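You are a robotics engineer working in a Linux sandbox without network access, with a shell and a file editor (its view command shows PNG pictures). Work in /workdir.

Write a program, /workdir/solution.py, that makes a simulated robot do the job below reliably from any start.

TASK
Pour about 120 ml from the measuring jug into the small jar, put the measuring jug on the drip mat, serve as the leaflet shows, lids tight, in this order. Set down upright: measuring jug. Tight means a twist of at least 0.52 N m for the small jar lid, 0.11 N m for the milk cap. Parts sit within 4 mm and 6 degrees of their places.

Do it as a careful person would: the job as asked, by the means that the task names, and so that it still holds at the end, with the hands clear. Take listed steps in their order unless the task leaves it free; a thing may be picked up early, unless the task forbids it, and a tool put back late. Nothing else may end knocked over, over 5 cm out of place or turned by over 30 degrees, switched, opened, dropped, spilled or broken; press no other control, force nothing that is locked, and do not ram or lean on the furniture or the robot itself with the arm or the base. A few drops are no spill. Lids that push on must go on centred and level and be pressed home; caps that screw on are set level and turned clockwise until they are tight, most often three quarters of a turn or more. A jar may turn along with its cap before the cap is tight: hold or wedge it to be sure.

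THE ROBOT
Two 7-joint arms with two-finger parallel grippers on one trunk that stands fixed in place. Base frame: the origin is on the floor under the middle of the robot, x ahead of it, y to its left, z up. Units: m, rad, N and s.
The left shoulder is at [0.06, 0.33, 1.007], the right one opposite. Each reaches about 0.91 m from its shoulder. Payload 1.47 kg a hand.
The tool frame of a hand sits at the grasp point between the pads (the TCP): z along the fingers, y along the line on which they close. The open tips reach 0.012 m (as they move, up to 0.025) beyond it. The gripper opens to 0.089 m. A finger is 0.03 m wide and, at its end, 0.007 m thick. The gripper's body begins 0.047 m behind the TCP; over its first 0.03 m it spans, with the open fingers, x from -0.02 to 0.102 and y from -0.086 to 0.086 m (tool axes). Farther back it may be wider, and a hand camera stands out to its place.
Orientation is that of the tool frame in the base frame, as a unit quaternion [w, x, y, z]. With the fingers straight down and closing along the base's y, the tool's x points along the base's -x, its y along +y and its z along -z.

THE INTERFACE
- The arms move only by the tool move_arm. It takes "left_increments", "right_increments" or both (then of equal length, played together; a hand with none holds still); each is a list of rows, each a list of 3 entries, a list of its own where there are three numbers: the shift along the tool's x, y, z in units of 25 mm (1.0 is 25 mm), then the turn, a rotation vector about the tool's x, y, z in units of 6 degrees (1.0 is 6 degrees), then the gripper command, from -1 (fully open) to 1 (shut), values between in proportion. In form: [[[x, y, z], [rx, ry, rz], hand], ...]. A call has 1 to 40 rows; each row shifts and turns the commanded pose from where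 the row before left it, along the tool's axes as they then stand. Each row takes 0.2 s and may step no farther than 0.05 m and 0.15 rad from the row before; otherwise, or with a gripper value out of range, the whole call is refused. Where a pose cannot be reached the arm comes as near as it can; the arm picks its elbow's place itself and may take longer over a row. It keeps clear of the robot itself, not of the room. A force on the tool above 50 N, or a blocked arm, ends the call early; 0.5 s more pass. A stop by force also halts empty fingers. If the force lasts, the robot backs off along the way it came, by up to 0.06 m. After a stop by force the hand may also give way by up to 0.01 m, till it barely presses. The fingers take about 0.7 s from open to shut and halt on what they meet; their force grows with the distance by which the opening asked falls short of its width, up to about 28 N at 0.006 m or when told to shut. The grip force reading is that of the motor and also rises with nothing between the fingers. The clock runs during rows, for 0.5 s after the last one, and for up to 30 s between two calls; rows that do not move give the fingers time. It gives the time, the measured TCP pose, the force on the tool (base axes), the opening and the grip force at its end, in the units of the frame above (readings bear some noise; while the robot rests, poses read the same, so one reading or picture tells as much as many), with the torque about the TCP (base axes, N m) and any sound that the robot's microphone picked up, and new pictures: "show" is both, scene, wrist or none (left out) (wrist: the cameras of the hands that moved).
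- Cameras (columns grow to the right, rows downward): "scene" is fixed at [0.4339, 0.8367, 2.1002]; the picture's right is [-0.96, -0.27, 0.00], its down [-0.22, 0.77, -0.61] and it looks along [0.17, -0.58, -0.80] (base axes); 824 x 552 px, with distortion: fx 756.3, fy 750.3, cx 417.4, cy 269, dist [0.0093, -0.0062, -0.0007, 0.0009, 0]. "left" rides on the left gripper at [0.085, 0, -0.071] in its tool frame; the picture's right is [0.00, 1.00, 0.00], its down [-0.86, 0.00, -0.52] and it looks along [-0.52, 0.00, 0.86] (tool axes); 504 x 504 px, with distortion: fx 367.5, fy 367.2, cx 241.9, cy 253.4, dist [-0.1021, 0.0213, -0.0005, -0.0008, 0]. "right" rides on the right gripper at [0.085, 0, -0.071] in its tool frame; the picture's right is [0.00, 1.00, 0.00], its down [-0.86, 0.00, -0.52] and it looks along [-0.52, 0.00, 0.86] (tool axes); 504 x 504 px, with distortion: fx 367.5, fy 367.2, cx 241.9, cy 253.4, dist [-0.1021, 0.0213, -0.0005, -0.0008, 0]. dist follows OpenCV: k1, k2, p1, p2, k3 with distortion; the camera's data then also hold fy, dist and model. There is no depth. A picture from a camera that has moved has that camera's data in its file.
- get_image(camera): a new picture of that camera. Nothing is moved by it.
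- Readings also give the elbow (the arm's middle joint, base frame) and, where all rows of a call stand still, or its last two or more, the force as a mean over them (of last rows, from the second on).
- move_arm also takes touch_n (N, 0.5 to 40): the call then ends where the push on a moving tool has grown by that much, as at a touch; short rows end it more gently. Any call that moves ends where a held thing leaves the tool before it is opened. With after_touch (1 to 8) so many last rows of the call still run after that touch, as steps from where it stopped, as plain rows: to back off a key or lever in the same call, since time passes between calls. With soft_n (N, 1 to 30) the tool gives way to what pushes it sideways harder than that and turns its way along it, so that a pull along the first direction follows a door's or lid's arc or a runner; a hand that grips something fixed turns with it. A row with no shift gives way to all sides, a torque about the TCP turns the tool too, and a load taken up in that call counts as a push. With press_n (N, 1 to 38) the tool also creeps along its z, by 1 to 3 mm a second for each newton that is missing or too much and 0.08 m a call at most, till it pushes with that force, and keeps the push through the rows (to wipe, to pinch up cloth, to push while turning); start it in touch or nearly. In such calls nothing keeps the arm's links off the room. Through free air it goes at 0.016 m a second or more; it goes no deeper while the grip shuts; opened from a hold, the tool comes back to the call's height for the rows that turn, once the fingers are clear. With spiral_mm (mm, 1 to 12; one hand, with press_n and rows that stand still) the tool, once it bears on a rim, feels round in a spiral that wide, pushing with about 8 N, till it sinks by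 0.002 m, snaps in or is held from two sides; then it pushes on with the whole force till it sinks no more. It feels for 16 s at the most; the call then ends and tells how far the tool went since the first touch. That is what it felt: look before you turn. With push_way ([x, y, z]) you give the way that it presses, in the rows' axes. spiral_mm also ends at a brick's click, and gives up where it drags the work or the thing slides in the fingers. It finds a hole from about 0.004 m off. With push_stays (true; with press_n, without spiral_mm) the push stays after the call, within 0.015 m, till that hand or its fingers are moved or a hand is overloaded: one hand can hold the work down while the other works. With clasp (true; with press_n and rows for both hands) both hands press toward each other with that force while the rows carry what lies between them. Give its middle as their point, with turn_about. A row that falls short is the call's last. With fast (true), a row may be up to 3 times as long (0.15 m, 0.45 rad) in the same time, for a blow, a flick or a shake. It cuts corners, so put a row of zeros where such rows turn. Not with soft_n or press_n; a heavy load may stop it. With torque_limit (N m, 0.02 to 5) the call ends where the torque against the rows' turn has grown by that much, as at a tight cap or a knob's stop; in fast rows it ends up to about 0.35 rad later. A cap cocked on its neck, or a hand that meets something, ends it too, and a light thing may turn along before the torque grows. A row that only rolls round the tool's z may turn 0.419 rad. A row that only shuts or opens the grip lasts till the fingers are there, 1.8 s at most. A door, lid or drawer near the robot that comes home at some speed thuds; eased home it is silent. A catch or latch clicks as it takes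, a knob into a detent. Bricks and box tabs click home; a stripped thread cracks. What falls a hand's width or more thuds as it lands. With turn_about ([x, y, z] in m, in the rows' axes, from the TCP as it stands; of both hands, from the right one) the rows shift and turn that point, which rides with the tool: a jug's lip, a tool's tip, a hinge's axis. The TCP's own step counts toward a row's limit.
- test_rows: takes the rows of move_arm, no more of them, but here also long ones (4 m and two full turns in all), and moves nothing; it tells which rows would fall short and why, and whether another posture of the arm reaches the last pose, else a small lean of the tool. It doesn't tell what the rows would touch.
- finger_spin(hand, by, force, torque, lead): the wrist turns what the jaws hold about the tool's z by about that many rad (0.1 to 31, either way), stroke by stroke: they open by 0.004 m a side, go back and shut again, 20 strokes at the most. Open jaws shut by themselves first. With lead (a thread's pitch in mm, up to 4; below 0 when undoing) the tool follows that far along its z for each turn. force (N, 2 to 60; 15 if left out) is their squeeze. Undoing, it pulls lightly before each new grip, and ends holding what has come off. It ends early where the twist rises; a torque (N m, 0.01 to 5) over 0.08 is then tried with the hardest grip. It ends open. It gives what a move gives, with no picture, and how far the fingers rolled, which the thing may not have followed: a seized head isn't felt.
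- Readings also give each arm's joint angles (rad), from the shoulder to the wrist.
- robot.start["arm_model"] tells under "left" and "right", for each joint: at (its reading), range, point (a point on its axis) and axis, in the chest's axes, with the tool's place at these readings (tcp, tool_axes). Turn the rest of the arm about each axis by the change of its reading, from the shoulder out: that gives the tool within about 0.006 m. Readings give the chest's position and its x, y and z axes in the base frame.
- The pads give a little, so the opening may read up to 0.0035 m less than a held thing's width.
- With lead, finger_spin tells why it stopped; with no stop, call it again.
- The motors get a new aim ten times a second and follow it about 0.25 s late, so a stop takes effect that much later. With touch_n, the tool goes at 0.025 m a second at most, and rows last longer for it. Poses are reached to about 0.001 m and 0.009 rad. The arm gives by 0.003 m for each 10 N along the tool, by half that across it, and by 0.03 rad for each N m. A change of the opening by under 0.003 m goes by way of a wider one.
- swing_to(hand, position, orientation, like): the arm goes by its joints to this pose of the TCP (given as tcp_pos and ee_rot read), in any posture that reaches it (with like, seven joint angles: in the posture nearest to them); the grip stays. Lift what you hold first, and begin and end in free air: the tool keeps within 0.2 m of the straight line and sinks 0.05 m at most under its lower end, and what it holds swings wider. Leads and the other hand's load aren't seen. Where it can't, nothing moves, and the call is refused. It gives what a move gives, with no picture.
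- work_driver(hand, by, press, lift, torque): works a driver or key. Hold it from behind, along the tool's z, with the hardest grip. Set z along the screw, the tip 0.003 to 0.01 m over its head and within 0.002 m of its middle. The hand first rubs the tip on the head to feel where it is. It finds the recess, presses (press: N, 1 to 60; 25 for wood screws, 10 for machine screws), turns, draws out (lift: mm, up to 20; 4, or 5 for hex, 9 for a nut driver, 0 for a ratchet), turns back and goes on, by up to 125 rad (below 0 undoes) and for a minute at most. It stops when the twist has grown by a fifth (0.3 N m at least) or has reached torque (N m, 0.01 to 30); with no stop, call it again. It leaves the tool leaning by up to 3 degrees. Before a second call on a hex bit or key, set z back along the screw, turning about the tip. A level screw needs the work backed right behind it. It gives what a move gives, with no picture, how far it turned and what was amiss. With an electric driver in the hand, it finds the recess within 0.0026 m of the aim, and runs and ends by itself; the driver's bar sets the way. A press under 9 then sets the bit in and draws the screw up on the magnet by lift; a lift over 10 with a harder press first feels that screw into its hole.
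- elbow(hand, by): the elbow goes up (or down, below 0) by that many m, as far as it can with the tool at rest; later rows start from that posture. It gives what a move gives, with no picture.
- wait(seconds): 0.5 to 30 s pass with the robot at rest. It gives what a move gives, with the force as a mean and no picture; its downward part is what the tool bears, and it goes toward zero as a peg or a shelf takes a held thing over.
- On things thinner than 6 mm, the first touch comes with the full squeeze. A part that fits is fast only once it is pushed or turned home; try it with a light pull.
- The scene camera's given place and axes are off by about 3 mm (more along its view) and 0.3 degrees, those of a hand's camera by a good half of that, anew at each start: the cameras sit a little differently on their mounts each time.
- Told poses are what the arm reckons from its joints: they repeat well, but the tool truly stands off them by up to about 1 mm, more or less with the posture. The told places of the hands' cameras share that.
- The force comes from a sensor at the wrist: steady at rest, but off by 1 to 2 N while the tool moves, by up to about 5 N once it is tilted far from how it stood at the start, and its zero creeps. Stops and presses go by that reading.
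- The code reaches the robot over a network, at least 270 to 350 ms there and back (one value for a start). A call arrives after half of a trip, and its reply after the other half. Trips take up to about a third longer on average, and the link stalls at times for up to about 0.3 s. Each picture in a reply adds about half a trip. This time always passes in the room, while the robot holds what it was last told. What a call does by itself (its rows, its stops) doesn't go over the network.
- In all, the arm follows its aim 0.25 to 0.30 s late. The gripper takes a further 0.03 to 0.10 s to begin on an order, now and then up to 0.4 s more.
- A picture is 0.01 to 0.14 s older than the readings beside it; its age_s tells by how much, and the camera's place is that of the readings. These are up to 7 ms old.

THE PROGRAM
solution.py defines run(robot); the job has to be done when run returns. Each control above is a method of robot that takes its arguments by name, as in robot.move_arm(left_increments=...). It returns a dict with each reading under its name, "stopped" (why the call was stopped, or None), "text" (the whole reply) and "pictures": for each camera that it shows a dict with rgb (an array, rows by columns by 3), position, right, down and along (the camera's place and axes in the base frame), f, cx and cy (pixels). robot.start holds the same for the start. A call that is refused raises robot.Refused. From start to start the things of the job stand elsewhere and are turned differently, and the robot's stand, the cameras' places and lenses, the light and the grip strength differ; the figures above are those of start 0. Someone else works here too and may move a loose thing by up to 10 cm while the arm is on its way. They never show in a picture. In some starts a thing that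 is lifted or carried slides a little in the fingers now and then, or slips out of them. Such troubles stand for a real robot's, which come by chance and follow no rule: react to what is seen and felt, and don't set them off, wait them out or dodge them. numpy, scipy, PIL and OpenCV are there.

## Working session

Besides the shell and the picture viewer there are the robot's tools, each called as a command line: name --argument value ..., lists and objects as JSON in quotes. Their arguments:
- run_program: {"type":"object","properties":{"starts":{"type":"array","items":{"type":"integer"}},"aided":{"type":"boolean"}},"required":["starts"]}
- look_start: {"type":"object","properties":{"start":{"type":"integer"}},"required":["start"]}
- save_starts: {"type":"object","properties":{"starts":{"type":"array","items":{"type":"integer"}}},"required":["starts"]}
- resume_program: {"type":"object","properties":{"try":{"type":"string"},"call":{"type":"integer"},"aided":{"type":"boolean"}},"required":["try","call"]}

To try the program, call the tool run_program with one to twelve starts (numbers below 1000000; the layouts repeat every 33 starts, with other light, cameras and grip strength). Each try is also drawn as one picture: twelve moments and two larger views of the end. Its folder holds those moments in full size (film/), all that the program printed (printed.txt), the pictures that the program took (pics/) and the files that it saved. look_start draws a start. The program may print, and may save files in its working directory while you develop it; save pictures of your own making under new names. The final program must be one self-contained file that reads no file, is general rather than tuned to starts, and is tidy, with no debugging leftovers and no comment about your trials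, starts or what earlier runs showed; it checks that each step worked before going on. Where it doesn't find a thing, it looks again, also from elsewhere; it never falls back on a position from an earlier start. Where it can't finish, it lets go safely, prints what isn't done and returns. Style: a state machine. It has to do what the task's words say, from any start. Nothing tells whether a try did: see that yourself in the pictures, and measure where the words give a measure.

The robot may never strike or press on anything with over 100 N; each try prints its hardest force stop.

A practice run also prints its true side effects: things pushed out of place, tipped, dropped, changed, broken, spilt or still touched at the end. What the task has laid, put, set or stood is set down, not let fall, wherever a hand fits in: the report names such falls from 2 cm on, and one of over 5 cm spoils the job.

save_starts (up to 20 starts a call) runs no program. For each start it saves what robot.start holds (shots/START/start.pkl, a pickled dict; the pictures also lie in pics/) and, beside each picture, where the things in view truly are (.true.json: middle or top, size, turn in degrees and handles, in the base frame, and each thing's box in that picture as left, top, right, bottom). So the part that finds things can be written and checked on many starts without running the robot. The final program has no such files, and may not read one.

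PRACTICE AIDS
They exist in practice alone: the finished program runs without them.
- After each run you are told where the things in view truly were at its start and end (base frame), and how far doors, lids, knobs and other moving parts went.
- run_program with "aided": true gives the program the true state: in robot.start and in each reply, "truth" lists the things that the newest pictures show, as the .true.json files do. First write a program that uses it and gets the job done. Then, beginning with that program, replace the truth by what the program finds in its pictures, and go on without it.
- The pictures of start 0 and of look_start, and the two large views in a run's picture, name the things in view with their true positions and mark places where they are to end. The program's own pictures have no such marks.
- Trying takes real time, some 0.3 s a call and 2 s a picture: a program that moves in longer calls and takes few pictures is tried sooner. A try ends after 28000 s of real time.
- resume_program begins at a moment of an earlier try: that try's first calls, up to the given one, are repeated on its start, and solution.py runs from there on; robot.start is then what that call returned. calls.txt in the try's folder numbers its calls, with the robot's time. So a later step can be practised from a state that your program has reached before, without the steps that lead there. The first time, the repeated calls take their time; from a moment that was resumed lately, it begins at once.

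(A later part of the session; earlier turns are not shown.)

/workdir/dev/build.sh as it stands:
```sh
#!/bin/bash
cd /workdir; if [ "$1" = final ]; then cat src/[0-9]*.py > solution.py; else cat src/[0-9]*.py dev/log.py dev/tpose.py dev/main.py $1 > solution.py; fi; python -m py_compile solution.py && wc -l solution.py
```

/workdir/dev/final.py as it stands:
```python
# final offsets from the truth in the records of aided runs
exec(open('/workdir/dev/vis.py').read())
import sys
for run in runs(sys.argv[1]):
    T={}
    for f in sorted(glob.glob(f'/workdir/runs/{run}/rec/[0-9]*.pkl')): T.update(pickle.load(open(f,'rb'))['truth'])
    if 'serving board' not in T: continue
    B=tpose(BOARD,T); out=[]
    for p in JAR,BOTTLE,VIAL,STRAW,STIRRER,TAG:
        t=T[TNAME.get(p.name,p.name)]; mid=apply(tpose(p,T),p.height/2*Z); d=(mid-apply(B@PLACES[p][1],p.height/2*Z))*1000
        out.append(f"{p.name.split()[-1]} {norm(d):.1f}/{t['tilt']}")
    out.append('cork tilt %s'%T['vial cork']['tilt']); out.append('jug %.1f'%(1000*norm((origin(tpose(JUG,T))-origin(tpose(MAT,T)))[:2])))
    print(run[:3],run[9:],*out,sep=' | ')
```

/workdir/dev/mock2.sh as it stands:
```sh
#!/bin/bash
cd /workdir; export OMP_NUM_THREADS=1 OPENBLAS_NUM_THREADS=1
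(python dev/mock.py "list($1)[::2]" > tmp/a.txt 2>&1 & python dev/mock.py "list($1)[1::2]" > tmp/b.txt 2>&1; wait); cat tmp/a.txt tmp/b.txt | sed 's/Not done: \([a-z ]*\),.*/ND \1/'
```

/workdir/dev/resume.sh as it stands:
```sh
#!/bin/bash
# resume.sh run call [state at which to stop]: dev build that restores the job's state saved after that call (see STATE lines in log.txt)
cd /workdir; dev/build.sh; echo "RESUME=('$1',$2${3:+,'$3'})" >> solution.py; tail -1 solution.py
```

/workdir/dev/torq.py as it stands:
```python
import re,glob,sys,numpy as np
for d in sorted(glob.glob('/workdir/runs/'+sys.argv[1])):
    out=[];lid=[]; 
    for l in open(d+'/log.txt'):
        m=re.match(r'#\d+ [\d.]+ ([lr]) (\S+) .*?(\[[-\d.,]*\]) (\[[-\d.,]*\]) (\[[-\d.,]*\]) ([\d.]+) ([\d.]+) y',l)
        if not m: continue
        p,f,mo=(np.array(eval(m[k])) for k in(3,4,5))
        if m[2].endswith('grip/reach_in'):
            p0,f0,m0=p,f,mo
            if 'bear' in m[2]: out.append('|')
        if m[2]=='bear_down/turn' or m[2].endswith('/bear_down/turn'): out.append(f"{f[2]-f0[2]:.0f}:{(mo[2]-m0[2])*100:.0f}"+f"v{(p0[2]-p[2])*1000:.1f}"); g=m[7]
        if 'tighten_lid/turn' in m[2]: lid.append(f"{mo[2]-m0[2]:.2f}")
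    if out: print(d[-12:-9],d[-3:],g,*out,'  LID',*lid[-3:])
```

```bash
cd /workdir && cat src/30_motion.py
```

```text
# ------------------------------------------------------------------------------------------------- motion

class Setback(Exception):
    """A step did not work out; the state machine looks again and has another go."""


class Plan:
    """One of several offered strokes, with the postures along it and its cost."""

    def __init__(self, arm, index, stroke, trail, cost):
        self.arm, self.index, self.stroke, self.cost = arm, index, stroke, cost
        self.trail, self.first, self.last = trail, trail[0], trail[-1]

    def space(self, hand, *more):
        """Centres and radii of balls that cover the room that the arm takes up in this stroke and in more postures."""
        postures = np.vstack([self.trail[np.linspace(0, len(self.trail) - 1, 5).astype(int)], *more])
        centres, radii = self.arm.outline(postures, hand)
        return centres.reshape(-1, 3), np.tile(radii, len(centres))


class Arm:
    """Plans and makes the moves of one arm so that it stays clear of the room and of the other arm.

    held is the thing in the hand, hold its pose in the tool frame, grasp the way it was taken, and attempts how often
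    it has been offered to its place. While the hand is at close quarters with something, way_out is the shift
    that gets it clear. whim blurs the costs of plans, so that a step that keeps failing is tried in other ways.
    """

    def __init__(self, robot, name, readings):
        self.robot, self.name, self.readings = robot, name, readings
        self.model = ArmModel(robot.start["arm_model"][name], robot.start["chest position"][2] * Z)
        self.other = None
        self.opening, self.settled = OPEN, True
        self.held = self.hold = self.grasp = self.way_out = None
        self.attempts, self.sounds = 0, ""
        self.random, self.whim = np.random.default_rng(0), 0.0

    def reading(self, what):
        return np.array(self.readings[f"{self.name}_{what}"], float)

    @property
    def posture(self):
        return self.reading("joint angles")

    @property
    def width(self):
        return float(self.reading("width"))

    @property
    def pose(self):
        pose = frame(self.reading("tcp_pos"))
        pose[:3, :3] = Rotation.from_quat(np.roll(self.reading("ee_rot"), -1)).as_matrix()
        return pose

    def hand(self):
        """Balls round the gripper as it is now and round what it holds."""
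        balls = hand_balls([self.width])
        return np.concatenate([balls, self.held.balls(self.hold)]) if self.held else balls

    def outline(self, posture=None, hand=None):
        """Centres and radii of all balls round this arm."""
        hand = self.hand() if hand is None else hand
        centres = self.model.centres(self.posture if posture is None else posture, hand)
        return centres, np.concatenate([self.model.balls, hand])[:, 3]

    # Planning

    def gaps(self, postures, hand, blocks, other=None, margin=0.0):
        """Free distance of every ball in each posture from the room, the other arm and the arm itself."""
        centres, radii = self.outline(postures, hand)
        gaps = distance_to(blocks, centres) - radii
        other = self.other.outline() if other is None else other
        gaps = np.minimum(gaps, distance_to_balls(*other, centres) - radii - BODY_MARGIN)
        gaps -= margin * np.minimum(norm(centres - self.model.shoulder) / 0.4, 1)
        links = np.concatenate([self.model.links, np.full(len(hand), TOOL)])
        for outer, inner in ((links >= 5, links <= 2), (links == TOOL, (links == 3) | (links == 4))):
            outer = outer & (radii > 0.012)
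            apart = norm(centres[..., outer, None, :] - centres[..., None, inner, :]) - radii[inner]
            gaps[..., outer] = np.minimum(gaps[..., outer], apart.min(-1) - radii[outer] + ARM_MARGIN)
        return gaps

    @staticmethod
    def crowding(gaps, balls):
        """Cost of being near to things; infinite on contact."""
        cost = np.sqrt(np.exp(-2 * np.maximum(gaps, 0) / balls[:, 4]).sum(-1))
        return np.where(gaps.min(-1) > 0, 3 * cost, np.inf)

    def effort(self, postures, hand, blocks, other=None):
        balls = np.concatenate([self.model.balls, hand])
        return self.model.strain(postures) + self.crowding(self.gaps(postures, hand, blocks, other), balls)

    def rate(self, strokes, hand, blocks, costs=0.0, other=None, near=None, breadth=60):
        """Plans for those of the strokes (lists of key poses) that the arm can make, the best first."""
        strokes = np.array(strokes)
        if not len(strokes):
            return []
        near = self.posture if near is None else near
        paths = densify(strokes)
        costs = self.random.uniform(-self.whim, self.whim, len(strokes)) + costs
        other = self.other.outline() if other is None else other
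        palm = hand[:len(PALM_BALLS)]
        first_guess = costs + np.maximum(
            self.crowding(distance_to(blocks, apply(paths, hand[:, :3])) - hand[:, 3], hand),
            self.crowding(distance_to_balls(*other, apply(paths, palm[:, :3])) - palm[:, 3] - BODY_MARGIN, palm)).max(1)
        free = np.flatnonzero(np.isfinite(first_guess))
        postures, owner = self.model.solve(strokes[free, -1])
        owner = free[owner]
        score = first_guess[owner] + self.model.strain(postures) + 0.15 * norm(postures - near)
        postures, owner = self.shortlist(postures, owner, score, breadth, 30)
        score = costs[owner] + self.effort(postures, hand, blocks, other) + 0.15 * norm(postures - near)
        postures, owner = self.shortlist(postures, owner, score, breadth, 4)
        if not len(owner):
            return []
        trails = self.model.track(postures, paths[owner, ::-1])[:, ::-1]
        whole = np.isfinite(self.model.strain(trails)).all(1)
        trails, owner = trails[whole], owner[whole]
        score = costs[owner] + self.effort(trails, hand, blocks, other).max(1) + 0.15 * norm(trails[:, 0] - near)
        plans = {}
        for i in np.argsort(score):
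            if np.isfinite(score[i]) and owner[i] not in plans:
                plans[owner[i]] = Plan(self, owner[i], strokes[owner[i]], trails[i], score[i])
        return list(plans.values())

    @staticmethod
    def shortlist(postures, owner, score, owners, each):
        """The best few clearly different postures of each of the best owners."""
        order = np.argsort(score)
        order = order[np.isfinite(score[order])]
        cells = np.column_stack([owner[order], np.round(postures[order][:, [0, 2, 4]] / 0.45)])
        order = order[np.sort(np.unique(cells, axis=0, return_index=True)[1])]
        best = list(dict.fromkeys(owner[order]))[:owners]
        keep = np.array([i for number in best for i in order[owner[order] == number][:each]], int)
        return postures[keep], owner[keep]

    def swingable(self, starts, ends, upright):
        """Whether straight joint moves keep the tool near its straight way, and the load upright."""
        tools = self.model.tool(np.linspace(starts, ends, 7))
        places = origin(tools)
        straying = norm(places - np.linspace(places[0], places[-1], 7)).max(0)
        sinking = np.minimum(places[0, :, 2], places[-1, :, 2]) - places[..., 2].min(0)
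        axis, limit = upright or (Z, 180)
        return (straying < 0.15) & (sinking < 0.035) & ((tools[..., 2, :3] @ axis).min(0) >= np.cos(np.radians(limit)))

    def swing_cost(self, start, end, hand, blocks, floor):
        """Cost of a straight joint move; infinite if it is not clear."""
        span = abs(end - start).max()
        shares = np.linspace(0, 1, int(np.clip(span / 0.05, 7, 50)))[:, None]
        margin = SWING_MARGIN * min(span / 0.6, 1) * np.sqrt(4 * shares * (1 - shares))
        gaps = self.gaps(start + shares * (end - start), hand, blocks, margin=margin) - floor
        return 1 + span + self.crowding(gaps, np.concatenate([self.model.balls, hand])).max()

    def exits(self, posture, hand, blocks, floor):
        """The postures that straight moves of the tool lead to out of close quarters, and what these moves cost."""
        tool, lengths = self.model.tool(posture), np.arange(1, 13) * 0.015
        home, aside = unit(self.model.shoulder - origin(tool)), self.model.side * Y
        ways = unit(np.array([Z, -tool[:3, 2], Z + home, 0.4 * Z + aside]))
        paths = np.array([[shifted(tool, length * way) for length in lengths] for way in ways])
        trails = self.model.track(np.tile(posture, (len(ways), 1)), paths)
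        strides = abs(np.diff(trails, axis=1, prepend=np.tile(posture, (len(ways), 1, 1)))).max(2)
        sound = np.isfinite(self.model.strain(trails)) & (strides < 0.17)
        crowding = np.full(sound.shape, np.inf)
        gaps = self.gaps(np.vstack([posture, trails[sound]]), hand, blocks) - floor
        here, *crowding[sound] = self.crowding(gaps, np.concatenate([self.model.balls, hand]))
        costs = (0.6 + 5 * lengths + np.maximum.accumulate(np.maximum(crowding - here, 0), 1))[:, 2::3]
        return np.vstack([posture, trails[:, 2::3][np.isfinite(costs)]]), np.append(0.01, costs[np.isfinite(costs)])

    def route(self, goal, blocks, upright, count):
        """Postures to swing through, from an exit of this posture to an exit of the goal; or None.

        upright is an axis of the tool and how far it may lean. Of the swings between count stopovers, only
        those on the most promising way are checked, until a way turns out clear.
        """
        start, hand = self.posture, self.hand()
        floor = np.minimum(self.gaps(np.array([start, goal]), hand, blocks).min(0) - 0.002, 0)
        (first, out), (last, home) = (self.exits(end, hand, blocks, floor) for end in (start, goal))
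        stops = self.stopovers(start, goal, count, upright is None)
        nodes = np.concatenate([first, stops[self.effort(np.vstack([start, stops]), hand, blocks)[1:] < 4], last])
        i, j = np.triu_indices(len(nodes), 1)
        costs = np.full((len(nodes) + 2,) * 2, np.inf)
        costs[i, j] = costs[j, i] = np.where(self.swingable(nodes[i], nodes[j], upright),
                                             1.8 + abs(nodes[i] - nodes[j]).max(1), np.inf)
        costs[-2, :len(first)], costs[-2 - len(last):-2, -1] = out, home
        checked, failures, clear = np.zeros(costs.shape, bool), np.zeros(len(costs)), []
        while checked.sum() < 3 * count and len(clear) < 8:
            doubts = 0.5 * np.sqrt(np.outer(failures, failures)) + 0.1 * np.add.outer(failures, failures)
            totals, previous = dijkstra(costs + doubts * ~checked, indices=len(nodes), return_predecessors=True)
            if totals[-1] >= min((cost for cost, _ in clear), default=np.inf) - 0.01:
                break
            way = [len(nodes) + 1]
            while way[0] != len(nodes):
                way.insert(0, previous[way[0]])
            for a, b in zip(way[1:], way[2:-1]):
                if not checked[a, b]:
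                    cost = self.swing_cost(nodes[a], nodes[b], hand, blocks, floor)
                    failures[[a, b]] += cost > costs[a, b] + 0.5
                    costs[a, b], checked[a, b] = cost, True
            if np.isfinite(costs[way[:-1], way[1:]].sum()):
                clear.append((costs[way[:-1], way[1:]].sum(), way[1:-1]))
        return nodes[min(clear)[1]] if clear else None

    def stopovers(self, start, goal, count, may_tip):
        """Postures that hold the tool somewhere above the way between two postures."""
        a, b = self.model.tool(np.array([start, goal]))
        shares = np.clip(self.random.uniform(-0.15, 1.15, count), 0, 1)
        between = start + shares[:, None] * (goal - start)
        poses = np.array([blend(a, b, share) for share in shares])
        swung = self.model.tool(between)
        for i, pose in enumerate(poses):
            turn = swung[i, :3, :3] @ pose[:3, :3].T
            if not may_tip:
                turn = spin(Z * np.arctan2(turn[1, 0] - turn[0, 1], turn[0, 0] + turn[1, 1]))
            pose[:3, :3] = turn @ pose[:3, :3]
        poses = shifted(poses, self.random.uniform([-0.15, -0.15, 0.02], [0.08, 0.15, 0.28], (count, 3)))
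        postures, owner = self.model.solve(poses)
        return self.shortlist(postures, owner, norm(postures - between[owner]), count, 1)[0]

    # Moving

    def call(self, control, **arguments):
        before = self.pose
        reply = getattr(self.robot, control)(**arguments)
        self.readings.update(reply)
        self.sounds += str(reply.get("heard", ""))
        self.settled = norm(origin(self.pose) - origin(before)) < 0.0015 and norm(turn_between(before, self.pose)) < 0.01
        return reply

    def settle(self):
        """Lets the arm come to rest after a move."""
        if not self.settled:
            self.call("wait", seconds=0.5)

    def travel(self, goal, blocks, upright=None):
        """Swings to a posture; tells whether there was a way."""
        if abs(goal - self.posture).max() < 0.02:
            return True
        routes = (self.route(goal, blocks, upright, count) for count in (30, 100))
        stops = next((route for route in routes if route is not None), None)
        if stops is None:
            return False
        self.glide(stops[0])
        if not all(self.swing(posture) for posture in stops[1:]):
            return False
        self.glide(goal)
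        return True

    def swing(self, posture, splits=2):
        """Makes a straight joint move, in parts if it is refused as a whole; tells whether it was made."""
        pose = self.model.tool(posture)
        quaternion = np.roll(Rotation.from_matrix(pose[:3, :3]).as_quat(), 1)
        try:
            reply = self.call("swing_to", hand=self.name, position=origin(pose).tolist(),
                              orientation=quaternion.tolist(), like=posture.tolist())
        except self.robot.Refused:
            return splits > 0 and all(self.swing(stop, splits - 1) for stop in ((self.posture + posture) / 2, posture))
        if reply["stopped"]:
            raise Setback(f"the {self.name} arm was stopped on its way: {reply['stopped']}")
        return True

    def glide(self, posture):
        """Moves the tool straight to where a posture has it."""
        if norm(origin(self.model.tool(posture)) - origin(self.pose)) > 0.012:
            self.move(self.model.tool(posture))

    def command(self):
        return float(np.clip(1 - 2 * self.opening / OPEN, -1, 1))

    def play(self, rows, **options):
        """Plays rows; returns the last reply."""
        for first in range(0, len(rows), 40):
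            reply = self.call("move_arm", **{f"{self.name}_increments": rows[first:first + 40]}, **options)
            if reply["stopped"]:
                break
        return reply

    def rows_through(self, poses, step, turn):
        rows, at = [], self.pose
        for pose in poses:
            count = steps_between(at, pose, step, turn)
            shift, twist = (origin(pose) - origin(at)) / count, turn_between(at, pose) / count
            for i in range(count):
                axes = at[:3, :3] @ spin(twist * i)
                rows.append([(shift @ axes / 0.025).tolist(), (np.degrees(twist) / 6).tolist(), self.command()])
            at = pose
        return rows

    def probe(self, *poses, step=0.02, turn=0.12, **options):
        """Moves the tool in straight lines through poses; the move may be stopped on the way."""
        return self.play(self.rows_through(poses, step, turn), **options)

    def move(self, *poses, **options):
        """A straight move that has to run to its end."""
        reply = self.probe(*poses, **options)
        if reply["stopped"]:
            raise Setback(f"the {self.name} hand was stopped: {reply['stopped']}")
        return reply

    def stay(self, rows=1, **options):
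        return self.play([[[0, 0, 0], [0, 0, 0], self.command()]] * rows, **options)

    def grip(self, opening):
        if opening != self.opening:
            self.opening = opening
            self.stay()

    def take(self, thing, grasp):
        """Notes that the fingers have shut on a thing, which centres it between them."""
        self.held, self.hold, self.grasp, self.attempts = thing, inverse(self.pose) @ thing.pose, grasp, 0
        self.hold[1, 3] -= apply(self.hold, grasp.point)[1]
        thing.pose = thing.base = None

    def withdraw(self):
        if self.way_out is not None:
            way_out, self.way_out = self.way_out, None
            self.move(shifted(self.pose, way_out), step=0.01)

    def check_grip(self):
        if self.held and self.width < max(self.grasp.width - 0.008, self.grasp.width / 2):
            raise Setback(f"the {self.held.name} slipped out of the fingers")
```

```bash
cd /workdir && dev/resume.sh 018_start183 364 && cat dev/main.py && cat dev/log.py | head -60; (dev/mock2.sh "range(33)" > tmp/mock_all.txt 2>&1 &)
```

```text
2790 solution.py
RESUME=('018_start183',364)

def _err(t,pose):
    n=TNAME.get(t.name,t.name)
    if n not in _NEW or pose is None: return '?'
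    p=tpose(t,_TR); d=(apply(pose,Z*t.height/2)-apply(p,Z*t.height/2))*1000
    return '(%.1f,%.1f,%.1f)'%tuple(d)+(f' yaw{wrap(yaw_of(pose)-yaw_of(p)):.1f}' if len(t.turns)==1 else '')+f" lean{lean_of(pose):.1f}/{_TR[n]['tilt']}"
_track=Eyes.track
def _w(s,t,pics,pose):
    m=_track(s,t,pics,pose); log(f'   TRACK {t.name} l{m.lines:.2f} c{m.colours:.2f} n{m.length:.0f} moved{((origin(m.pose)-origin(pose))*1000).round(1)} err{_err(t,m.pose)}'); return m
Eyes.track=_w
_inh=Eyes.in_hand
def _w(s,a,pic):
    h=_inh(s,a,pic); m=s.finder(a.held,pic).match(a.pose@h); log(f'   INHAND {a.held.name} l{m.lines:.2f} n{m.length:.0f} moved{((origin(h)-origin(a.hold))*1000).round(1)} {np.degrees(turn_between(a.hold,h)).round(1)} err{_err(a.held,a.pose@h)} was{_err(a.held,a.pose@a.hold)}'); return h
Eyes.in_hand=_w
_find=Eyes.find
def _w(s,t,pics,near=None):
    t0=time.process_time(); m=_find(s,t,pics,near); log(f'   FIND {t.name} {len(pics)}p',m and f'q{m.quality:.2f} h{m.handle_seen:d} {origin(m.pose).round(3)} err{_err(t,m.pose)}',f'cpu{time.process_time()-t0:.1f}'); return m
Eyes.find=_w
_surf=Eyes.surfaces
def _w(pic):
    c=_surf(pic); log(f'   LEVEL {FILLINGS[np.argmax(c)]} {c.max():.2f} tilt{_J[0].tilt:.1f} before{_J[0].poured}'); return c
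Eyes.surfaces=staticmethod(_w)
_J=[]; _print=print
def print(*a,**k):
    if 'file' not in k: _print('!!',*a,file=_LOG); a=(f"[#{_N[0]} pic{_N[1]}]",)+a
    _print(*a,**k)
_BY={t.name:t for t in THINGS}
_STATES='survey stage_jar open_jar lay_lid_aside take_jug stage_jug pour put_jug_on_mat seat_jar fit_lid tighten_lid face_handle seat_bottle fit_cap seat_vial fit_cork seat_straw seat_stirrer seat_tag inspect'.split()
def _save(j,name):
    e=j.eyes; nm=lambda t:t and t.name
    pickle.dump(dict(state=name,things={t.name:(t.pose,nm(t.base)) for t in THINGS},undone=j.undone,wound={t.name:v for t,v in j.wound.items()},poured=j.poured,tilt=j.tilt,centre=j.room and j.room.centre,
        arms={a.name:(nm(a.held),a.hold,a.grasp and a.grasp.__dict__,a.opening,a.way_out,e.mounts[a],e.mount_errors[a],e.counter_tones[a]) for a in j.arms}),open(f'rec/s{_N[0]}.pkl','wb'))
    log('STATE',name,'after call',_N[0])
def _wrap(name):
    f=getattr(Job,name)
    def _w(j): _save(j,name); return f(j)
    _w.__name__=name; setattr(Job,name,_w)
for _n in _STATES: _wrap(_n)
RESUME=None
def restore(robot,run,call):
    d=f'/workdir/runs/{run}/rec/'; s=pickle.load(open(d+f's{call}.pkl','rb')); s0=pickle.load(open(d+'start.pkl','rb'))
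    now=robot.wait(seconds=.5); robot.start.update(s0); j=Job(robot); j.left.readings.update(now); _N[0]=call+1
    for n,(p,b) in s['things'].items(): _BY[n].pose,_BY[n].base=p,b and _BY[b]
    j.undone,j.poured,j.tilt=s['undone'],s['poured'],s['tilt']; j.wound.update({_BY[n]:v for n,v in s['wound'].items()}); e=j.eyes
    if s['centre'] is not None: j.room=e.room=Room(s['centre'])
    for a in j.arms:
        h,a.hold,g,a.opening,a.way_out,e.mounts[a],e.mount_errors[a],e.counter_tones[a]=s['arms'][a.name]; a.held=h and _BY[h]; a.grasp=g and next((x for x in GRASPS.get(a.held,()) if np.allclose(x.tool,g['tool'])),Grasp(**g))
    if s['state']!='survey': j.survey=getattr(j,s['state'])
    return j
def run(robot):
    try:
        _J.append(restore(robot,*RESUME[:2]) if RESUME else Job(robot)); savestart(robot)
        if RESUME and RESUME[2:]: setattr(_J[0],RESUME[2],None)
        _J[0].run()
    except TimeoutError: print('DEV TIME LIMIT; undone',_J[0].undone)
    except Exception: print(traceback.format_exc()[-900:])
    import resource; log('END cpu',round(time.process_time()),'real',round(time.time()-_T0),'MB',resource.getrusage(0).ru_maxrss//1000)

import os,json,time,traceback,pickle
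np.set_printoptions(precision=4,suppress=True,linewidth=170)
def startno(): return int(os.getcwd().split('start')[-1].split('_')[0])
_LOG=open('log.txt','w',buffering=1); _T0=time.time(); _N=[0,0]; _TR={}; _NEW=set()
def log(*a): print(*a,file=_LOG)
def _ctx(n=3): return '/'.join([f.name for f in traceback.extract_stack()[:-2] if f.name not in('play','probe','stay','run','<module>','main','_w','_run_code','_run_module_as_main','call','_call','_shoot')][-n:])
_call0=Arm.call
def _call(self,control,**k):
    _N[0]+=1
    if self.readings['time_s']>1900: raise TimeoutError
    try: r=_call0(self,control,**k)
    except self.robot.Refused as e: log('REFUSED',control,str(e)[:200],self.posture,np.round(k.get('like',0),3)); raise
    if control=='swing_to' and abs(self.posture-k['like']).max()>.2: log('   OTHER POSTURE',np.round(k['like'],2),self.posture)
    h=self.name; n=len(k.get(h+'_increments',[]))
    ex={a:b for a,b in r.items() if not a.startswith(('left','right','chest','time_s','stop','text','pictures','truth','scene','arm_model'))}
    log(f"#{_N[0]} {r['time_s']:.1f} {h[0]} {_ctx()} n{n}",*[f'{a}={b:.3g}' for a,b in k.items() if a in('touch_n','press_n','torque_limit','spiral_mm')],*[str(r[h+'_'+a]).replace(' ','') for a in('tcp_pos','force','moment','width','grasp_force')],f"y{yaw_of(self.pose):.1f}",(r['stopped'] or '').split(': ',1)[-1][:60],ex or '',*[l for l in r['text'].split('\n') if any(w in l.lower() for w in('sound','click','thud','crack','heard','microph'))])
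    return r
Arm.call=_call
def _shoot(s,arm=None):
    name=arm.name if arm else 'scene'
    if arm: arm.settle()
    r=s.robot.get_image(camera=name); _N[0]+=1; _N[1]+=1; T={t['name']:t for t in r.get('truth',[])}; _TR.update(T); _NEW.clear(); _NEW.update(T)
    d=r['pictures'][name]; os.makedirs('rec',exist_ok=True)
    pickle.dump(dict(cam=name,data={k:v for k,v in d.items() if k!='rgb'},truth=T,ctx=_ctx(4),readings={k:v for k,v in s.arms[0].readings.items() if k.startswith(('left','right'))},
        poses={t.name:t.pose for t in THINGS},held={a.name:a.held and (a.held.name,a.hold) for a in s.arms}),open(f'rec/{_N[1]:03d}.pkl','wb'))
    log('PIC',_N[1],name,_ctx(),[k for k in r if k not in('pictures','truth','text')][:4] if _N[1]==1 else '')
    return s.develop(d,arm)
Eyes.shoot=_shoot
def savestart(robot):
    os.makedirs('rec',exist_ok=True); pickle.dump(dict(robot.start),open('rec/start.pkl','wb')); _TR.update({t['name']:t for t in robot.start.get('truth',[])})
```

resume_program --try "018_start183" --call 364 --aided true

```text
start 183: the program ran to its end; ended at 1138 s after 223 calls; force stops 0; side effects: none; picture: runs/021_start183/film.png
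truly, at the start (base frame, m): measuring jug middle [0.792, 0.01, 0.961], turned 63.0 degrees; small jar middle [0.506, -0.302, 0.951], turned 172.0 degrees; drip mat middle [0.769, -0.167, 0.903], turned -101.0 degrees; little milk bottle middle [0.391, 0.179, 0.92], turned 91.0 degrees; syrup vial middle [0.57, 0.297, 0.931], turned -156.0 degrees; steel straw middle [0.493, -0.121, 0.988], turned -89.0 degrees; wooden stirrer middle [0.494, -0.161, 0.983], turned -89.0 degrees; order tag middle [0.491, -0.039, 0.931], turned -89.0 degrees; small jar lid middle [0.521, -0.304, 0.998], turned 172.0 degrees; milk cap middle [0.374, 0.115, 0.907], turned 11.0 degrees; vial cork middle [0.406, -0.112, 0.91], turned 111.0 degrees; pump collar middle [0.41, -0.2, 0.909], turned -84.0 degrees; waffle heat dial middle [0.632, -0.319, 0.964], turned to 0.0 degrees (shut 0.0, open 210.0); garnish holder middle [0.489, 0.043, 0.915], turned -89.0 degrees
truly, at the end (base frame, m): measuring jug middle [0.772, -0.151, 0.965], turned 80.0 degrees; small jar middle [0.617, 0.135, 0.965], turned 89.0 degrees; drip mat middle [0.769, -0.167, 0.903], turned -101.0 degrees; little milk bottle middle [0.632, 0.024, 0.949], turned -125.0 degrees; syrup vial middle [0.636, -0.037, 0.943], turned 160.0 degrees; steel straw middle [0.65, -0.092, 0.984], turned -121.0 degrees; wooden stirrer middle [0.596, -0.092, 0.979], turned -94.0 degrees; order tag middle [0.576, -0.01, 0.937], turned -90.0 degrees; small jar lid middle [0.617, 0.119, 1.012], turned -132.0 degrees; milk cap middle [0.632, 0.024, 0.982], turned 81.0 degrees; vial cork middle [0.636, -0.037, 0.975], turned 156.0 degrees
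truly, parts that move: waffle heat dial turns from 0 (shut) to 210 (open) degrees: 0 at the start, 0 to 0 on the way, 0 at the end; blender speed dial turns from 0 (shut) to 120 (open) degrees: 0 at the start, 0 to 0 on the way, 0 at the end; pulse key slides from 0 (shut) to 2 (open) mm: -0 at the start, -0 to -0 on the way, -0 at the end; waffle iron lid turns from 0 (shut) to 86 (open) degrees: -0 at the start, -0 to -0 on the way, -0 at the end; top counter unit drawer slides from 0 (shut) to 475 (open) mm: 0 at the start, 0 to 0 on the way, 0 at the end; frothing disc turns from 0 (shut) to 360 (open) degrees: 0 at the start, 0 to 0 on the way, 0 at the end; blender hood turns from 0 (shut) to 98 (open) degrees: -0 at the start, -0 to -0 on the way, -0 at the end; right counter cupboard door turns from 0 (shut) to 108 (open) degrees: 0 at the start, 0 to 0 on the way, 0 at the end
[#587 pic29] The order is served.
```

```bash
cd /workdir && python dev/torq.py '021*'; python dev/final.py '021*'; grep -n "straighten\|!!\|stirrer" runs/021_start183/log.txt | cut -c1-200 | head -30; cat tmp/mock_all.txt | cut -c1-250
```

```text
021 183 27.9 | 14:11v0.9 16:9v1.3 15:8v3.7 19:15v3.8 19:13v3.9 20:19v4.0 21:22v4.4   LID
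021 | 183 | jar 1.1/0 | bottle 1.4/0 | vial 1.3/0 | straw 0.0/0 | stirrer 0.0/0 | tag 0.3/0 | cork tilt 0 | jug 0.3
168:STATE seat_stirrer after call 502
172:   TRACK stirrer l0.58 c0.44 n157 moved[-0.1 -0.  -0. ] err(0.6,-0.3,-0.1) lean0.1/0
181:   INHAND stirrer l0.54 n286 moved[-0.   0.1  0.4] [-0.  -0.1 -0. ] err(0.1,0.8,-0.2) lean0.4/0 was(-0.1,0.7,0.2) lean0.4/0
186:   INHAND stirrer l0.54 n292 moved[-0.1  0.2  0.1] [ 0.  -0.1  0. ] err(-0.1,0.9,-0.2) lean0.4/0 was(-0.1,1.0,-0.1) lean0.3/0
198:   TRACK stirrer l0.53 c0.44 n151 moved[-1. -1.  0.] err(-0.5,-0.3,-0.0) lean0.7/0
275:   TRACK stirrer l0.56 c0.81 n510 moved[ 1.5 -0.4 -0. ] err(-0.5,-0.4,0.7) lean0.6/0
279:!! The order is served.
0 888s cpu29 rt3/65 big0 fail0 jar:r90/2 H4.6 [r70h] jug:l40/4 jar:l75/2 lid:l80/4 [l-120@20] H11.1 jar:l105/2 H4.6 [r-70h] jar:l105/2 bottle:l120/2 cap:l110/5 [r-30@30] vial:r60/2 cork:l60/4 straw:r60/2 stirrer:r60/1 tag:l75/6
2 763s cpu37 rt3/64 big0 fail0 jar:r90/1 H4.2 [l70h] jug:l25/4 jug:r50/3 jar:l90/1 lid:l100/4 [l-200] H7.4 [l-200] H6.3 [l-70h] [l-200] bottle:r75/1 cap:l80/4 [l-120] vial:r75/2 cork:r75/2 straw:r75/1 stirrer:r75/1 tag:r90/3
4 726s cpu27 rt3/60 big0 fail0 jar:r120/2 H4.5 [r70h] jug:r40/5 jar:l90/2 lid:l80/4 [l-200] H6.7 [l-200] H5.5 [l-70h] [l-200] bottle:l75/1 cap:l80/4 [l-120] vial:r75/1 cork:r75/2 straw:r75/1 stirrer:r75/1 tag:r90/3
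6 823s cpu42 rt5/75 big1 fail0 jar:r90/1 H4.2 [l70h] jug:l40/6 jar:l90/2 lid:l100/3 [l-200] H7.5 [l-200] H6.3 [l-70h] [l-200] bottle:l120/6 bottle:l75/1 cap:l65/7 cap:l80/4 [l-120] vial:r120/8 vial:l75/2 cork:l75/2 straw:l75/2 stirrer:l75/1 tag:l90/3
8 853s cpu26 rt4/60 big0 fail0 jar:r90/2 H5.9 [l70h] jug:l40/4 jar:l75/2 lid:l80/4 [l-120@10] H11.1 jar:l105/2 H4.5 [l-70h] jar:l75/2 bottle:l75/2 cap:l80/4 [l-30@10] vial:l75/2 cork:l75/2 straw:l60/2 stirrer:l75/1 tag:l90/3
10 716s cpu28 rt4/59 big1 fail0 jar:r105/1 H4.3 [l70h] jug:l50/3 jar:l90/1 lid:l80/4 [l-200] H7.3 [l-200] H7.1 [l-70h] [l-200] bottle:l75/1 cap:l80/3 [l-120] vial:l90/1 cork:l90/2 straw:l75/1 stirrer:l75/1 tag:l90/3
12 728s cpu28 rt3/60 big0 fail0 jar:r105/1 H5.3 [l70h] jug:l40/5 jar:l90/2 lid:l80/4 [l-200] H6.9 [l-200] H5.8 [l-70h] [l-200] bottle:l75/1 cap:l80/4 [l-120] vial:r75/2 cork:l75/2 straw:r75/1 stirrer:r75/1 tag:r90/3
14 908s cpu39 rt4/67 big0 fail0 jar:r90/2 H5.6 [l70h] jug:l25/6 jar:l75/3 lid:l80/4 [l-120@10] H10.0 jar:l105/2 H5.2 [l-200] H5.6 [l-70h] jar:l75/2 bottle:l75/2 cap:l80/4 [l-30@10] vial:l60/8 vial:l75/2 cork:l75/2 straw:l60/2 stirrer:l75/1 tag:l90/3
16 817s cpu34 rt3/64 big0 fail0 jar:r30/3 H4.8 [l70h] jug:r25/5 jug:l50/3 jar:l75/2 lid:l80/4 [l-200] H7.1 [l-200] H5.9 [l-70h] [l-200] bottle:r75/2 cap:l80/4 [r-70@30] vial:r75/1 cork:r75/4 straw:r75/2 stirrer:r75/1 tag:r90/3
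18 783s cpu42 rt4/67 big0 fail0 jar:r90/1 H4.6 [r200] H4.6 [l70h] jug:l40/6 jar:l90/2 lid:l80/4 [l-200] H6.3 [l-200] H5.1 [l-70h] [l-200] bottle:l120/6 bottle:r75/1 cap:r80/4 [l-120] vial:l75/1 cork:l75/2 straw:r75/1 stirrer:r75/1 tag:r90/3
20 769s cpu40 rt5/62 big3 fail0 jar:r90/2 H4.4 [l70h] jug:l25/6 jug:l35/3 jar:l90/2 lid:l80/4 [l-200] H7.3 [l-200] H7.2 [l-70h] [l-200] bottle:l75/1 cap:l100/4 [l-120] vial:l90/1 cork:l90/1 straw:l75/1 stirrer:l75/1 tag:r90/3
22 762s cpu35 rt4/64 big0 fail0 jar:r105/2 H4.4 [l70h] jug:l35/3 jar:l90/1 lid:l100/4 [l-200] H7.3 [l-200] H7.3 [l-70h] [l-200] bottle:l75/2 cap:l80/3 [l-120] vial:l108/7 vial:l90/1 cork:l105/3 straw:l75/1 stirrer:l75/1 tag:l90/3
24 762s cpu31 rt4/64 big0 fail0 jar:r90/1 H6.0 [r70h] jug:l25/4 jug:l50/3 jar:l90/2 lid:l80/4 [l-200] H9.0 jar:l105/2 H4.9 [l-70h] jar:l90/2 bottle:l105/2 cap:l100/3 [l-120] vial:l75/2 cork:l75/2 straw:l60/2 stirrer:l75/1 tag:l90/3
26 746s cpu28 rt3/63 big0 fail0 jar:r90/1 H4.5 [r70h] jug:r50/2 jar:l90/2 lid:l80/4 [l-200] H6.7 [l-200] H5.5 [l-70h] [l-200] bottle:r75/1 cap:l80/4 [r-120] vial:l75/2 cork:r90/2 straw:r75/1 stirrer:r75/1 tag:r90/2
28 994s cpu42 rt4/75 big0 fail0 jar:r90/1 H5.8 [l70h] jug:r25/5 jug:l50/3 jar:l75/3 lid:l80/4 [l-120@20] H9.6 jar:l75/2 H4.9 [l-200] H4.7 [l-70h] jar:l75/2 bottle:l90/4 bottle:l135/7 bottle:l60/2 cap:l80/4 [l-30@20] vial:l75/2 cork:l75/3 straw:l60/2 
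30 837s cpu42 rt4/71 big0 fail0 jar:l30/4 H5.4 [r200] H6.0 [l70h] jug:l25/4 jug:r40/3 jar:l90/2 lid:l100/4 [l-200] H7.5 [l-200] H6.3 [l-70h] [l-200] bottle:l90/4 bottle:l120/8 bottle:l90/1 cap:l100/3 [l-120] vial:l75/1 cork:l75/2 straw:l75/2 stirrer:
32 715s cpu25 rt3/56 big0 fail0 jar:r105/1 H5.5 [l70h] jug:l25/5 jar:l90/2 lid:l100/4 [l-200] H7.3 [l-200] H7.1 [l-70h] [l-200] bottle:l75/2 cap:l80/3 [l-120] vial:l90/1 cork:l90/2 straw:l75/1 stirrer:l75/1 tag:l90/3
1 781s cpu35 rt4/66 big0 fail0 jar:r30/3 H4.5 [l70h] jug:l40/4 jar:l90/2 lid:l100/4 [l-200] H6.4 [l-200] H5.2 [l-70h] [l-200] bottle:l75/1 cap:l80/3 [l-120] vial:l90/4 vial:l120/8 vial:l105/2 cork:l90/2 straw:l75/1 stirrer:l75/1 tag:l90/3
3 912s cpu36 rt4/68 big0 fail0 jar:r75/2 H5.6 [l70h] jug:l25/4 jug:l50/2 jar:l75/3 lid:l80/4 [l-120@10] H16.0 jar:l105/2 H5.9 [l-70h] jar:l75/2 bottle:l75/2 cap:l80/4 [l-30@10] vial:l75/8 vial:l60/2 cork:l75/2 straw:l60/2 stirrer:l75/1 tag:l90/3
5 793s cpu48 rt4/69 big0 fail0 jar:r90/1 H6.0 [r200] H5.6 [l70h] jug:l40/4 jar:l90/2 lid:l100/4 [l-200] H6.8 [l-200] H5.7 [l-70h] [l-200] bottle:l75/1 cap:l80/3 [l-120] vial:l75/2 cork:r45/11 cork:l45/7 cork:l90/2 straw:l75/1 stirrer:l75/1 tag:l90/3
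7 716s cpu29 rt3/58 big0 fail0 jar:r90/2 H4.8 [l70h] jug:l40/5 jar:l90/2 lid:l80/4 [l-200] H6.0 [l-200] H4.9 [l-70h] [l-200] bottle:l75/1 cap:l80/4 [l-120] vial:l75/1 cork:l75/2 straw:r75/1 stirrer:r75/1 tag:r90/3
9 781s cpu31 rt3/60 big0 fail0 jar:r90/1 H4.6 [l70h] jug:l35/2 jar:l75/2 lid:l80/4 [l-200] H7.1 [l-200] H5.9 [l-70h] [l-200] bottle:l75/2 cap:l80/4 [r-70@30] vial:l75/2 cork:l75/2 straw:r75/2 stirrer:r75/1 tag:r90/3
11 793s cpu39 rt4/68 big1 fail0 jar:r90/2 H4.6 [r-200] H4.2 [l70h] jug:l35/3 jar:l90/2 lid:l100/4 [l-200] H7.3 [l-200] H6.2 [l-70h] [l-200] bottle:l75/1 cap:l100/3 [l-120] vial:r45/8 vial:l90/1 cork:l90/1 straw:l75/1 stirrer:l75/1 tag:r90/3
13 753s cpu34 rt5/60 big1 fail0 jar:r90/2 H4.2 [l70h] jug:l25/7 jug:r35/3 jar:l90/2 lid:l80/4 [l-200] H7.4 [l-200] H7.4 [l-70h] [l-200] bottle:l75/1 cap:l80/3 [l-120] vial:l90/1 cork:l90/2 straw:l75/1 stirrer:l75/1 tag:l90/3
15 715s cpu29 rt3/60 big0 fail0 jar:r90/1 H4.6 [l70h] jug:r25/8 jar:l90/1 lid:l80/4 [l-200] H7.8 [l-200] H6.5 [l-70h] [l-200] bottle:l75/1 cap:l80/4 [l-120] vial:l90/1 cork:l90/2 straw:l75/1 stirrer:l75/1 tag:l90/3
17 731s cpu32 rt4/60 big0 fail0 jar:r75/2 H4.6 [r70h] jug:l40/6 jar:l90/2 lid:l100/4 [l-200] H8.6 jar:l90/2 H4.9 [l-70h] jar:l90/2 bottle:l90/1 cap:l80/3 [l-120] vial:l75/1 cork:l90/2 straw:l75/1 stirrer:l75/1 tag:l90/3
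19 815s cpu40 rt4/70 big0 fail0 jar:r120/2 H4.1 [l70h] jug:l25/6 jar:l90/2 lid:l80/4 [l-200] H6.6 [l-200] H6.2 [l-70h] [l-200] bottle:l75/1 cap:l117/7 cap:l80/3 [l-120] vial:l90/1 cork:l45/9 cork:l60/9 cork:l90/2 straw:l75/1 stirrer:l75/1 tag:l90/3
21 754s cpu39 rt5/64 big2 fail0 jar:r90/2 H4.6 [l70h] jug:l25/5 jug:r35/2 jar:l90/2 lid:l80/3 [l-200] H8.6 jar:l90/2 H5.1 [l-70h] jar:l90/2 bottle:l90/1 cap:l100/3 [l-120] vial:l75/1 cork:l75/2 straw:l75/1 stirrer:l75/1 tag:l90/3
23 764s cpu28 rt3/58 big0 fail0 jar:r75/2 H4.5 [l70h] jug:l25/5 jug:l35/3 jar:l90/2 lid:l100/4 [l-200] H7.6 [l-200] H6.5 [l-70h] [l-200] bottle:l75/2 cap:l80/3 [l-120] vial:l75/1 cork:l75/2 straw:l75/1 stirrer:l75/1 tag:l90/3
25 732s cpu28 rt3/58 big0 fail0 jar:r90/1 H5.0 [r200] H5.6 [r70h] jug:l35/2 jar:l90/2 lid:l100/4 [l-200] H7.3 [l-200] H7.1 [l-70h] [l-200] bottle:l75/1 cap:l80/3 [l-120] vial:l90/1 cork:l90/1 straw:l75/1 stirrer:l75/1 tag:l90/3
27 795s cpu44 rt4/68 big0 fail0 jar:r90/1 H6.1 [l70h] jug:l25/4 jar:l90/2 lid:l80/3 [l-200] H6.8 [l-200] H5.7 [l-70h] [l-200] bottle:l135/7 bottle:l75/1 cap:l80/4 [l-120] vial:r60/7 vial:r75/2 cork:r75/2 straw:r75/1 stirrer:r75/1 tag:r90/3
29 783s cpu26 rt3/62 big0 fail0 jar:r90/1 H4.5 [r70h] jug:r50/3 jar:l75/2 lid:l70/5 [l-200] H7.1 [l-200] H5.9 [l-70h] [l-200] bottle:r75/2 cap:l80/4 [r-70@30] vial:r75/1 cork:r75/5 straw:r75/2 stirrer:r75/1 tag:r90/3
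31 729s cpu26 rt3/58 big0 fail0 jar:r90/1 H4.3 [l70h] jug:l50/3 jar:l90/2 lid:l100/4 [l-200] H7.4 [l-200] H6.3 [l-70h] [l-200] bottle:l75/2 cap:l80/4 [l-120] vial:l75/1 cork:l75/2 straw:l75/1 stirrer:l75/1 tag:l90/3
```

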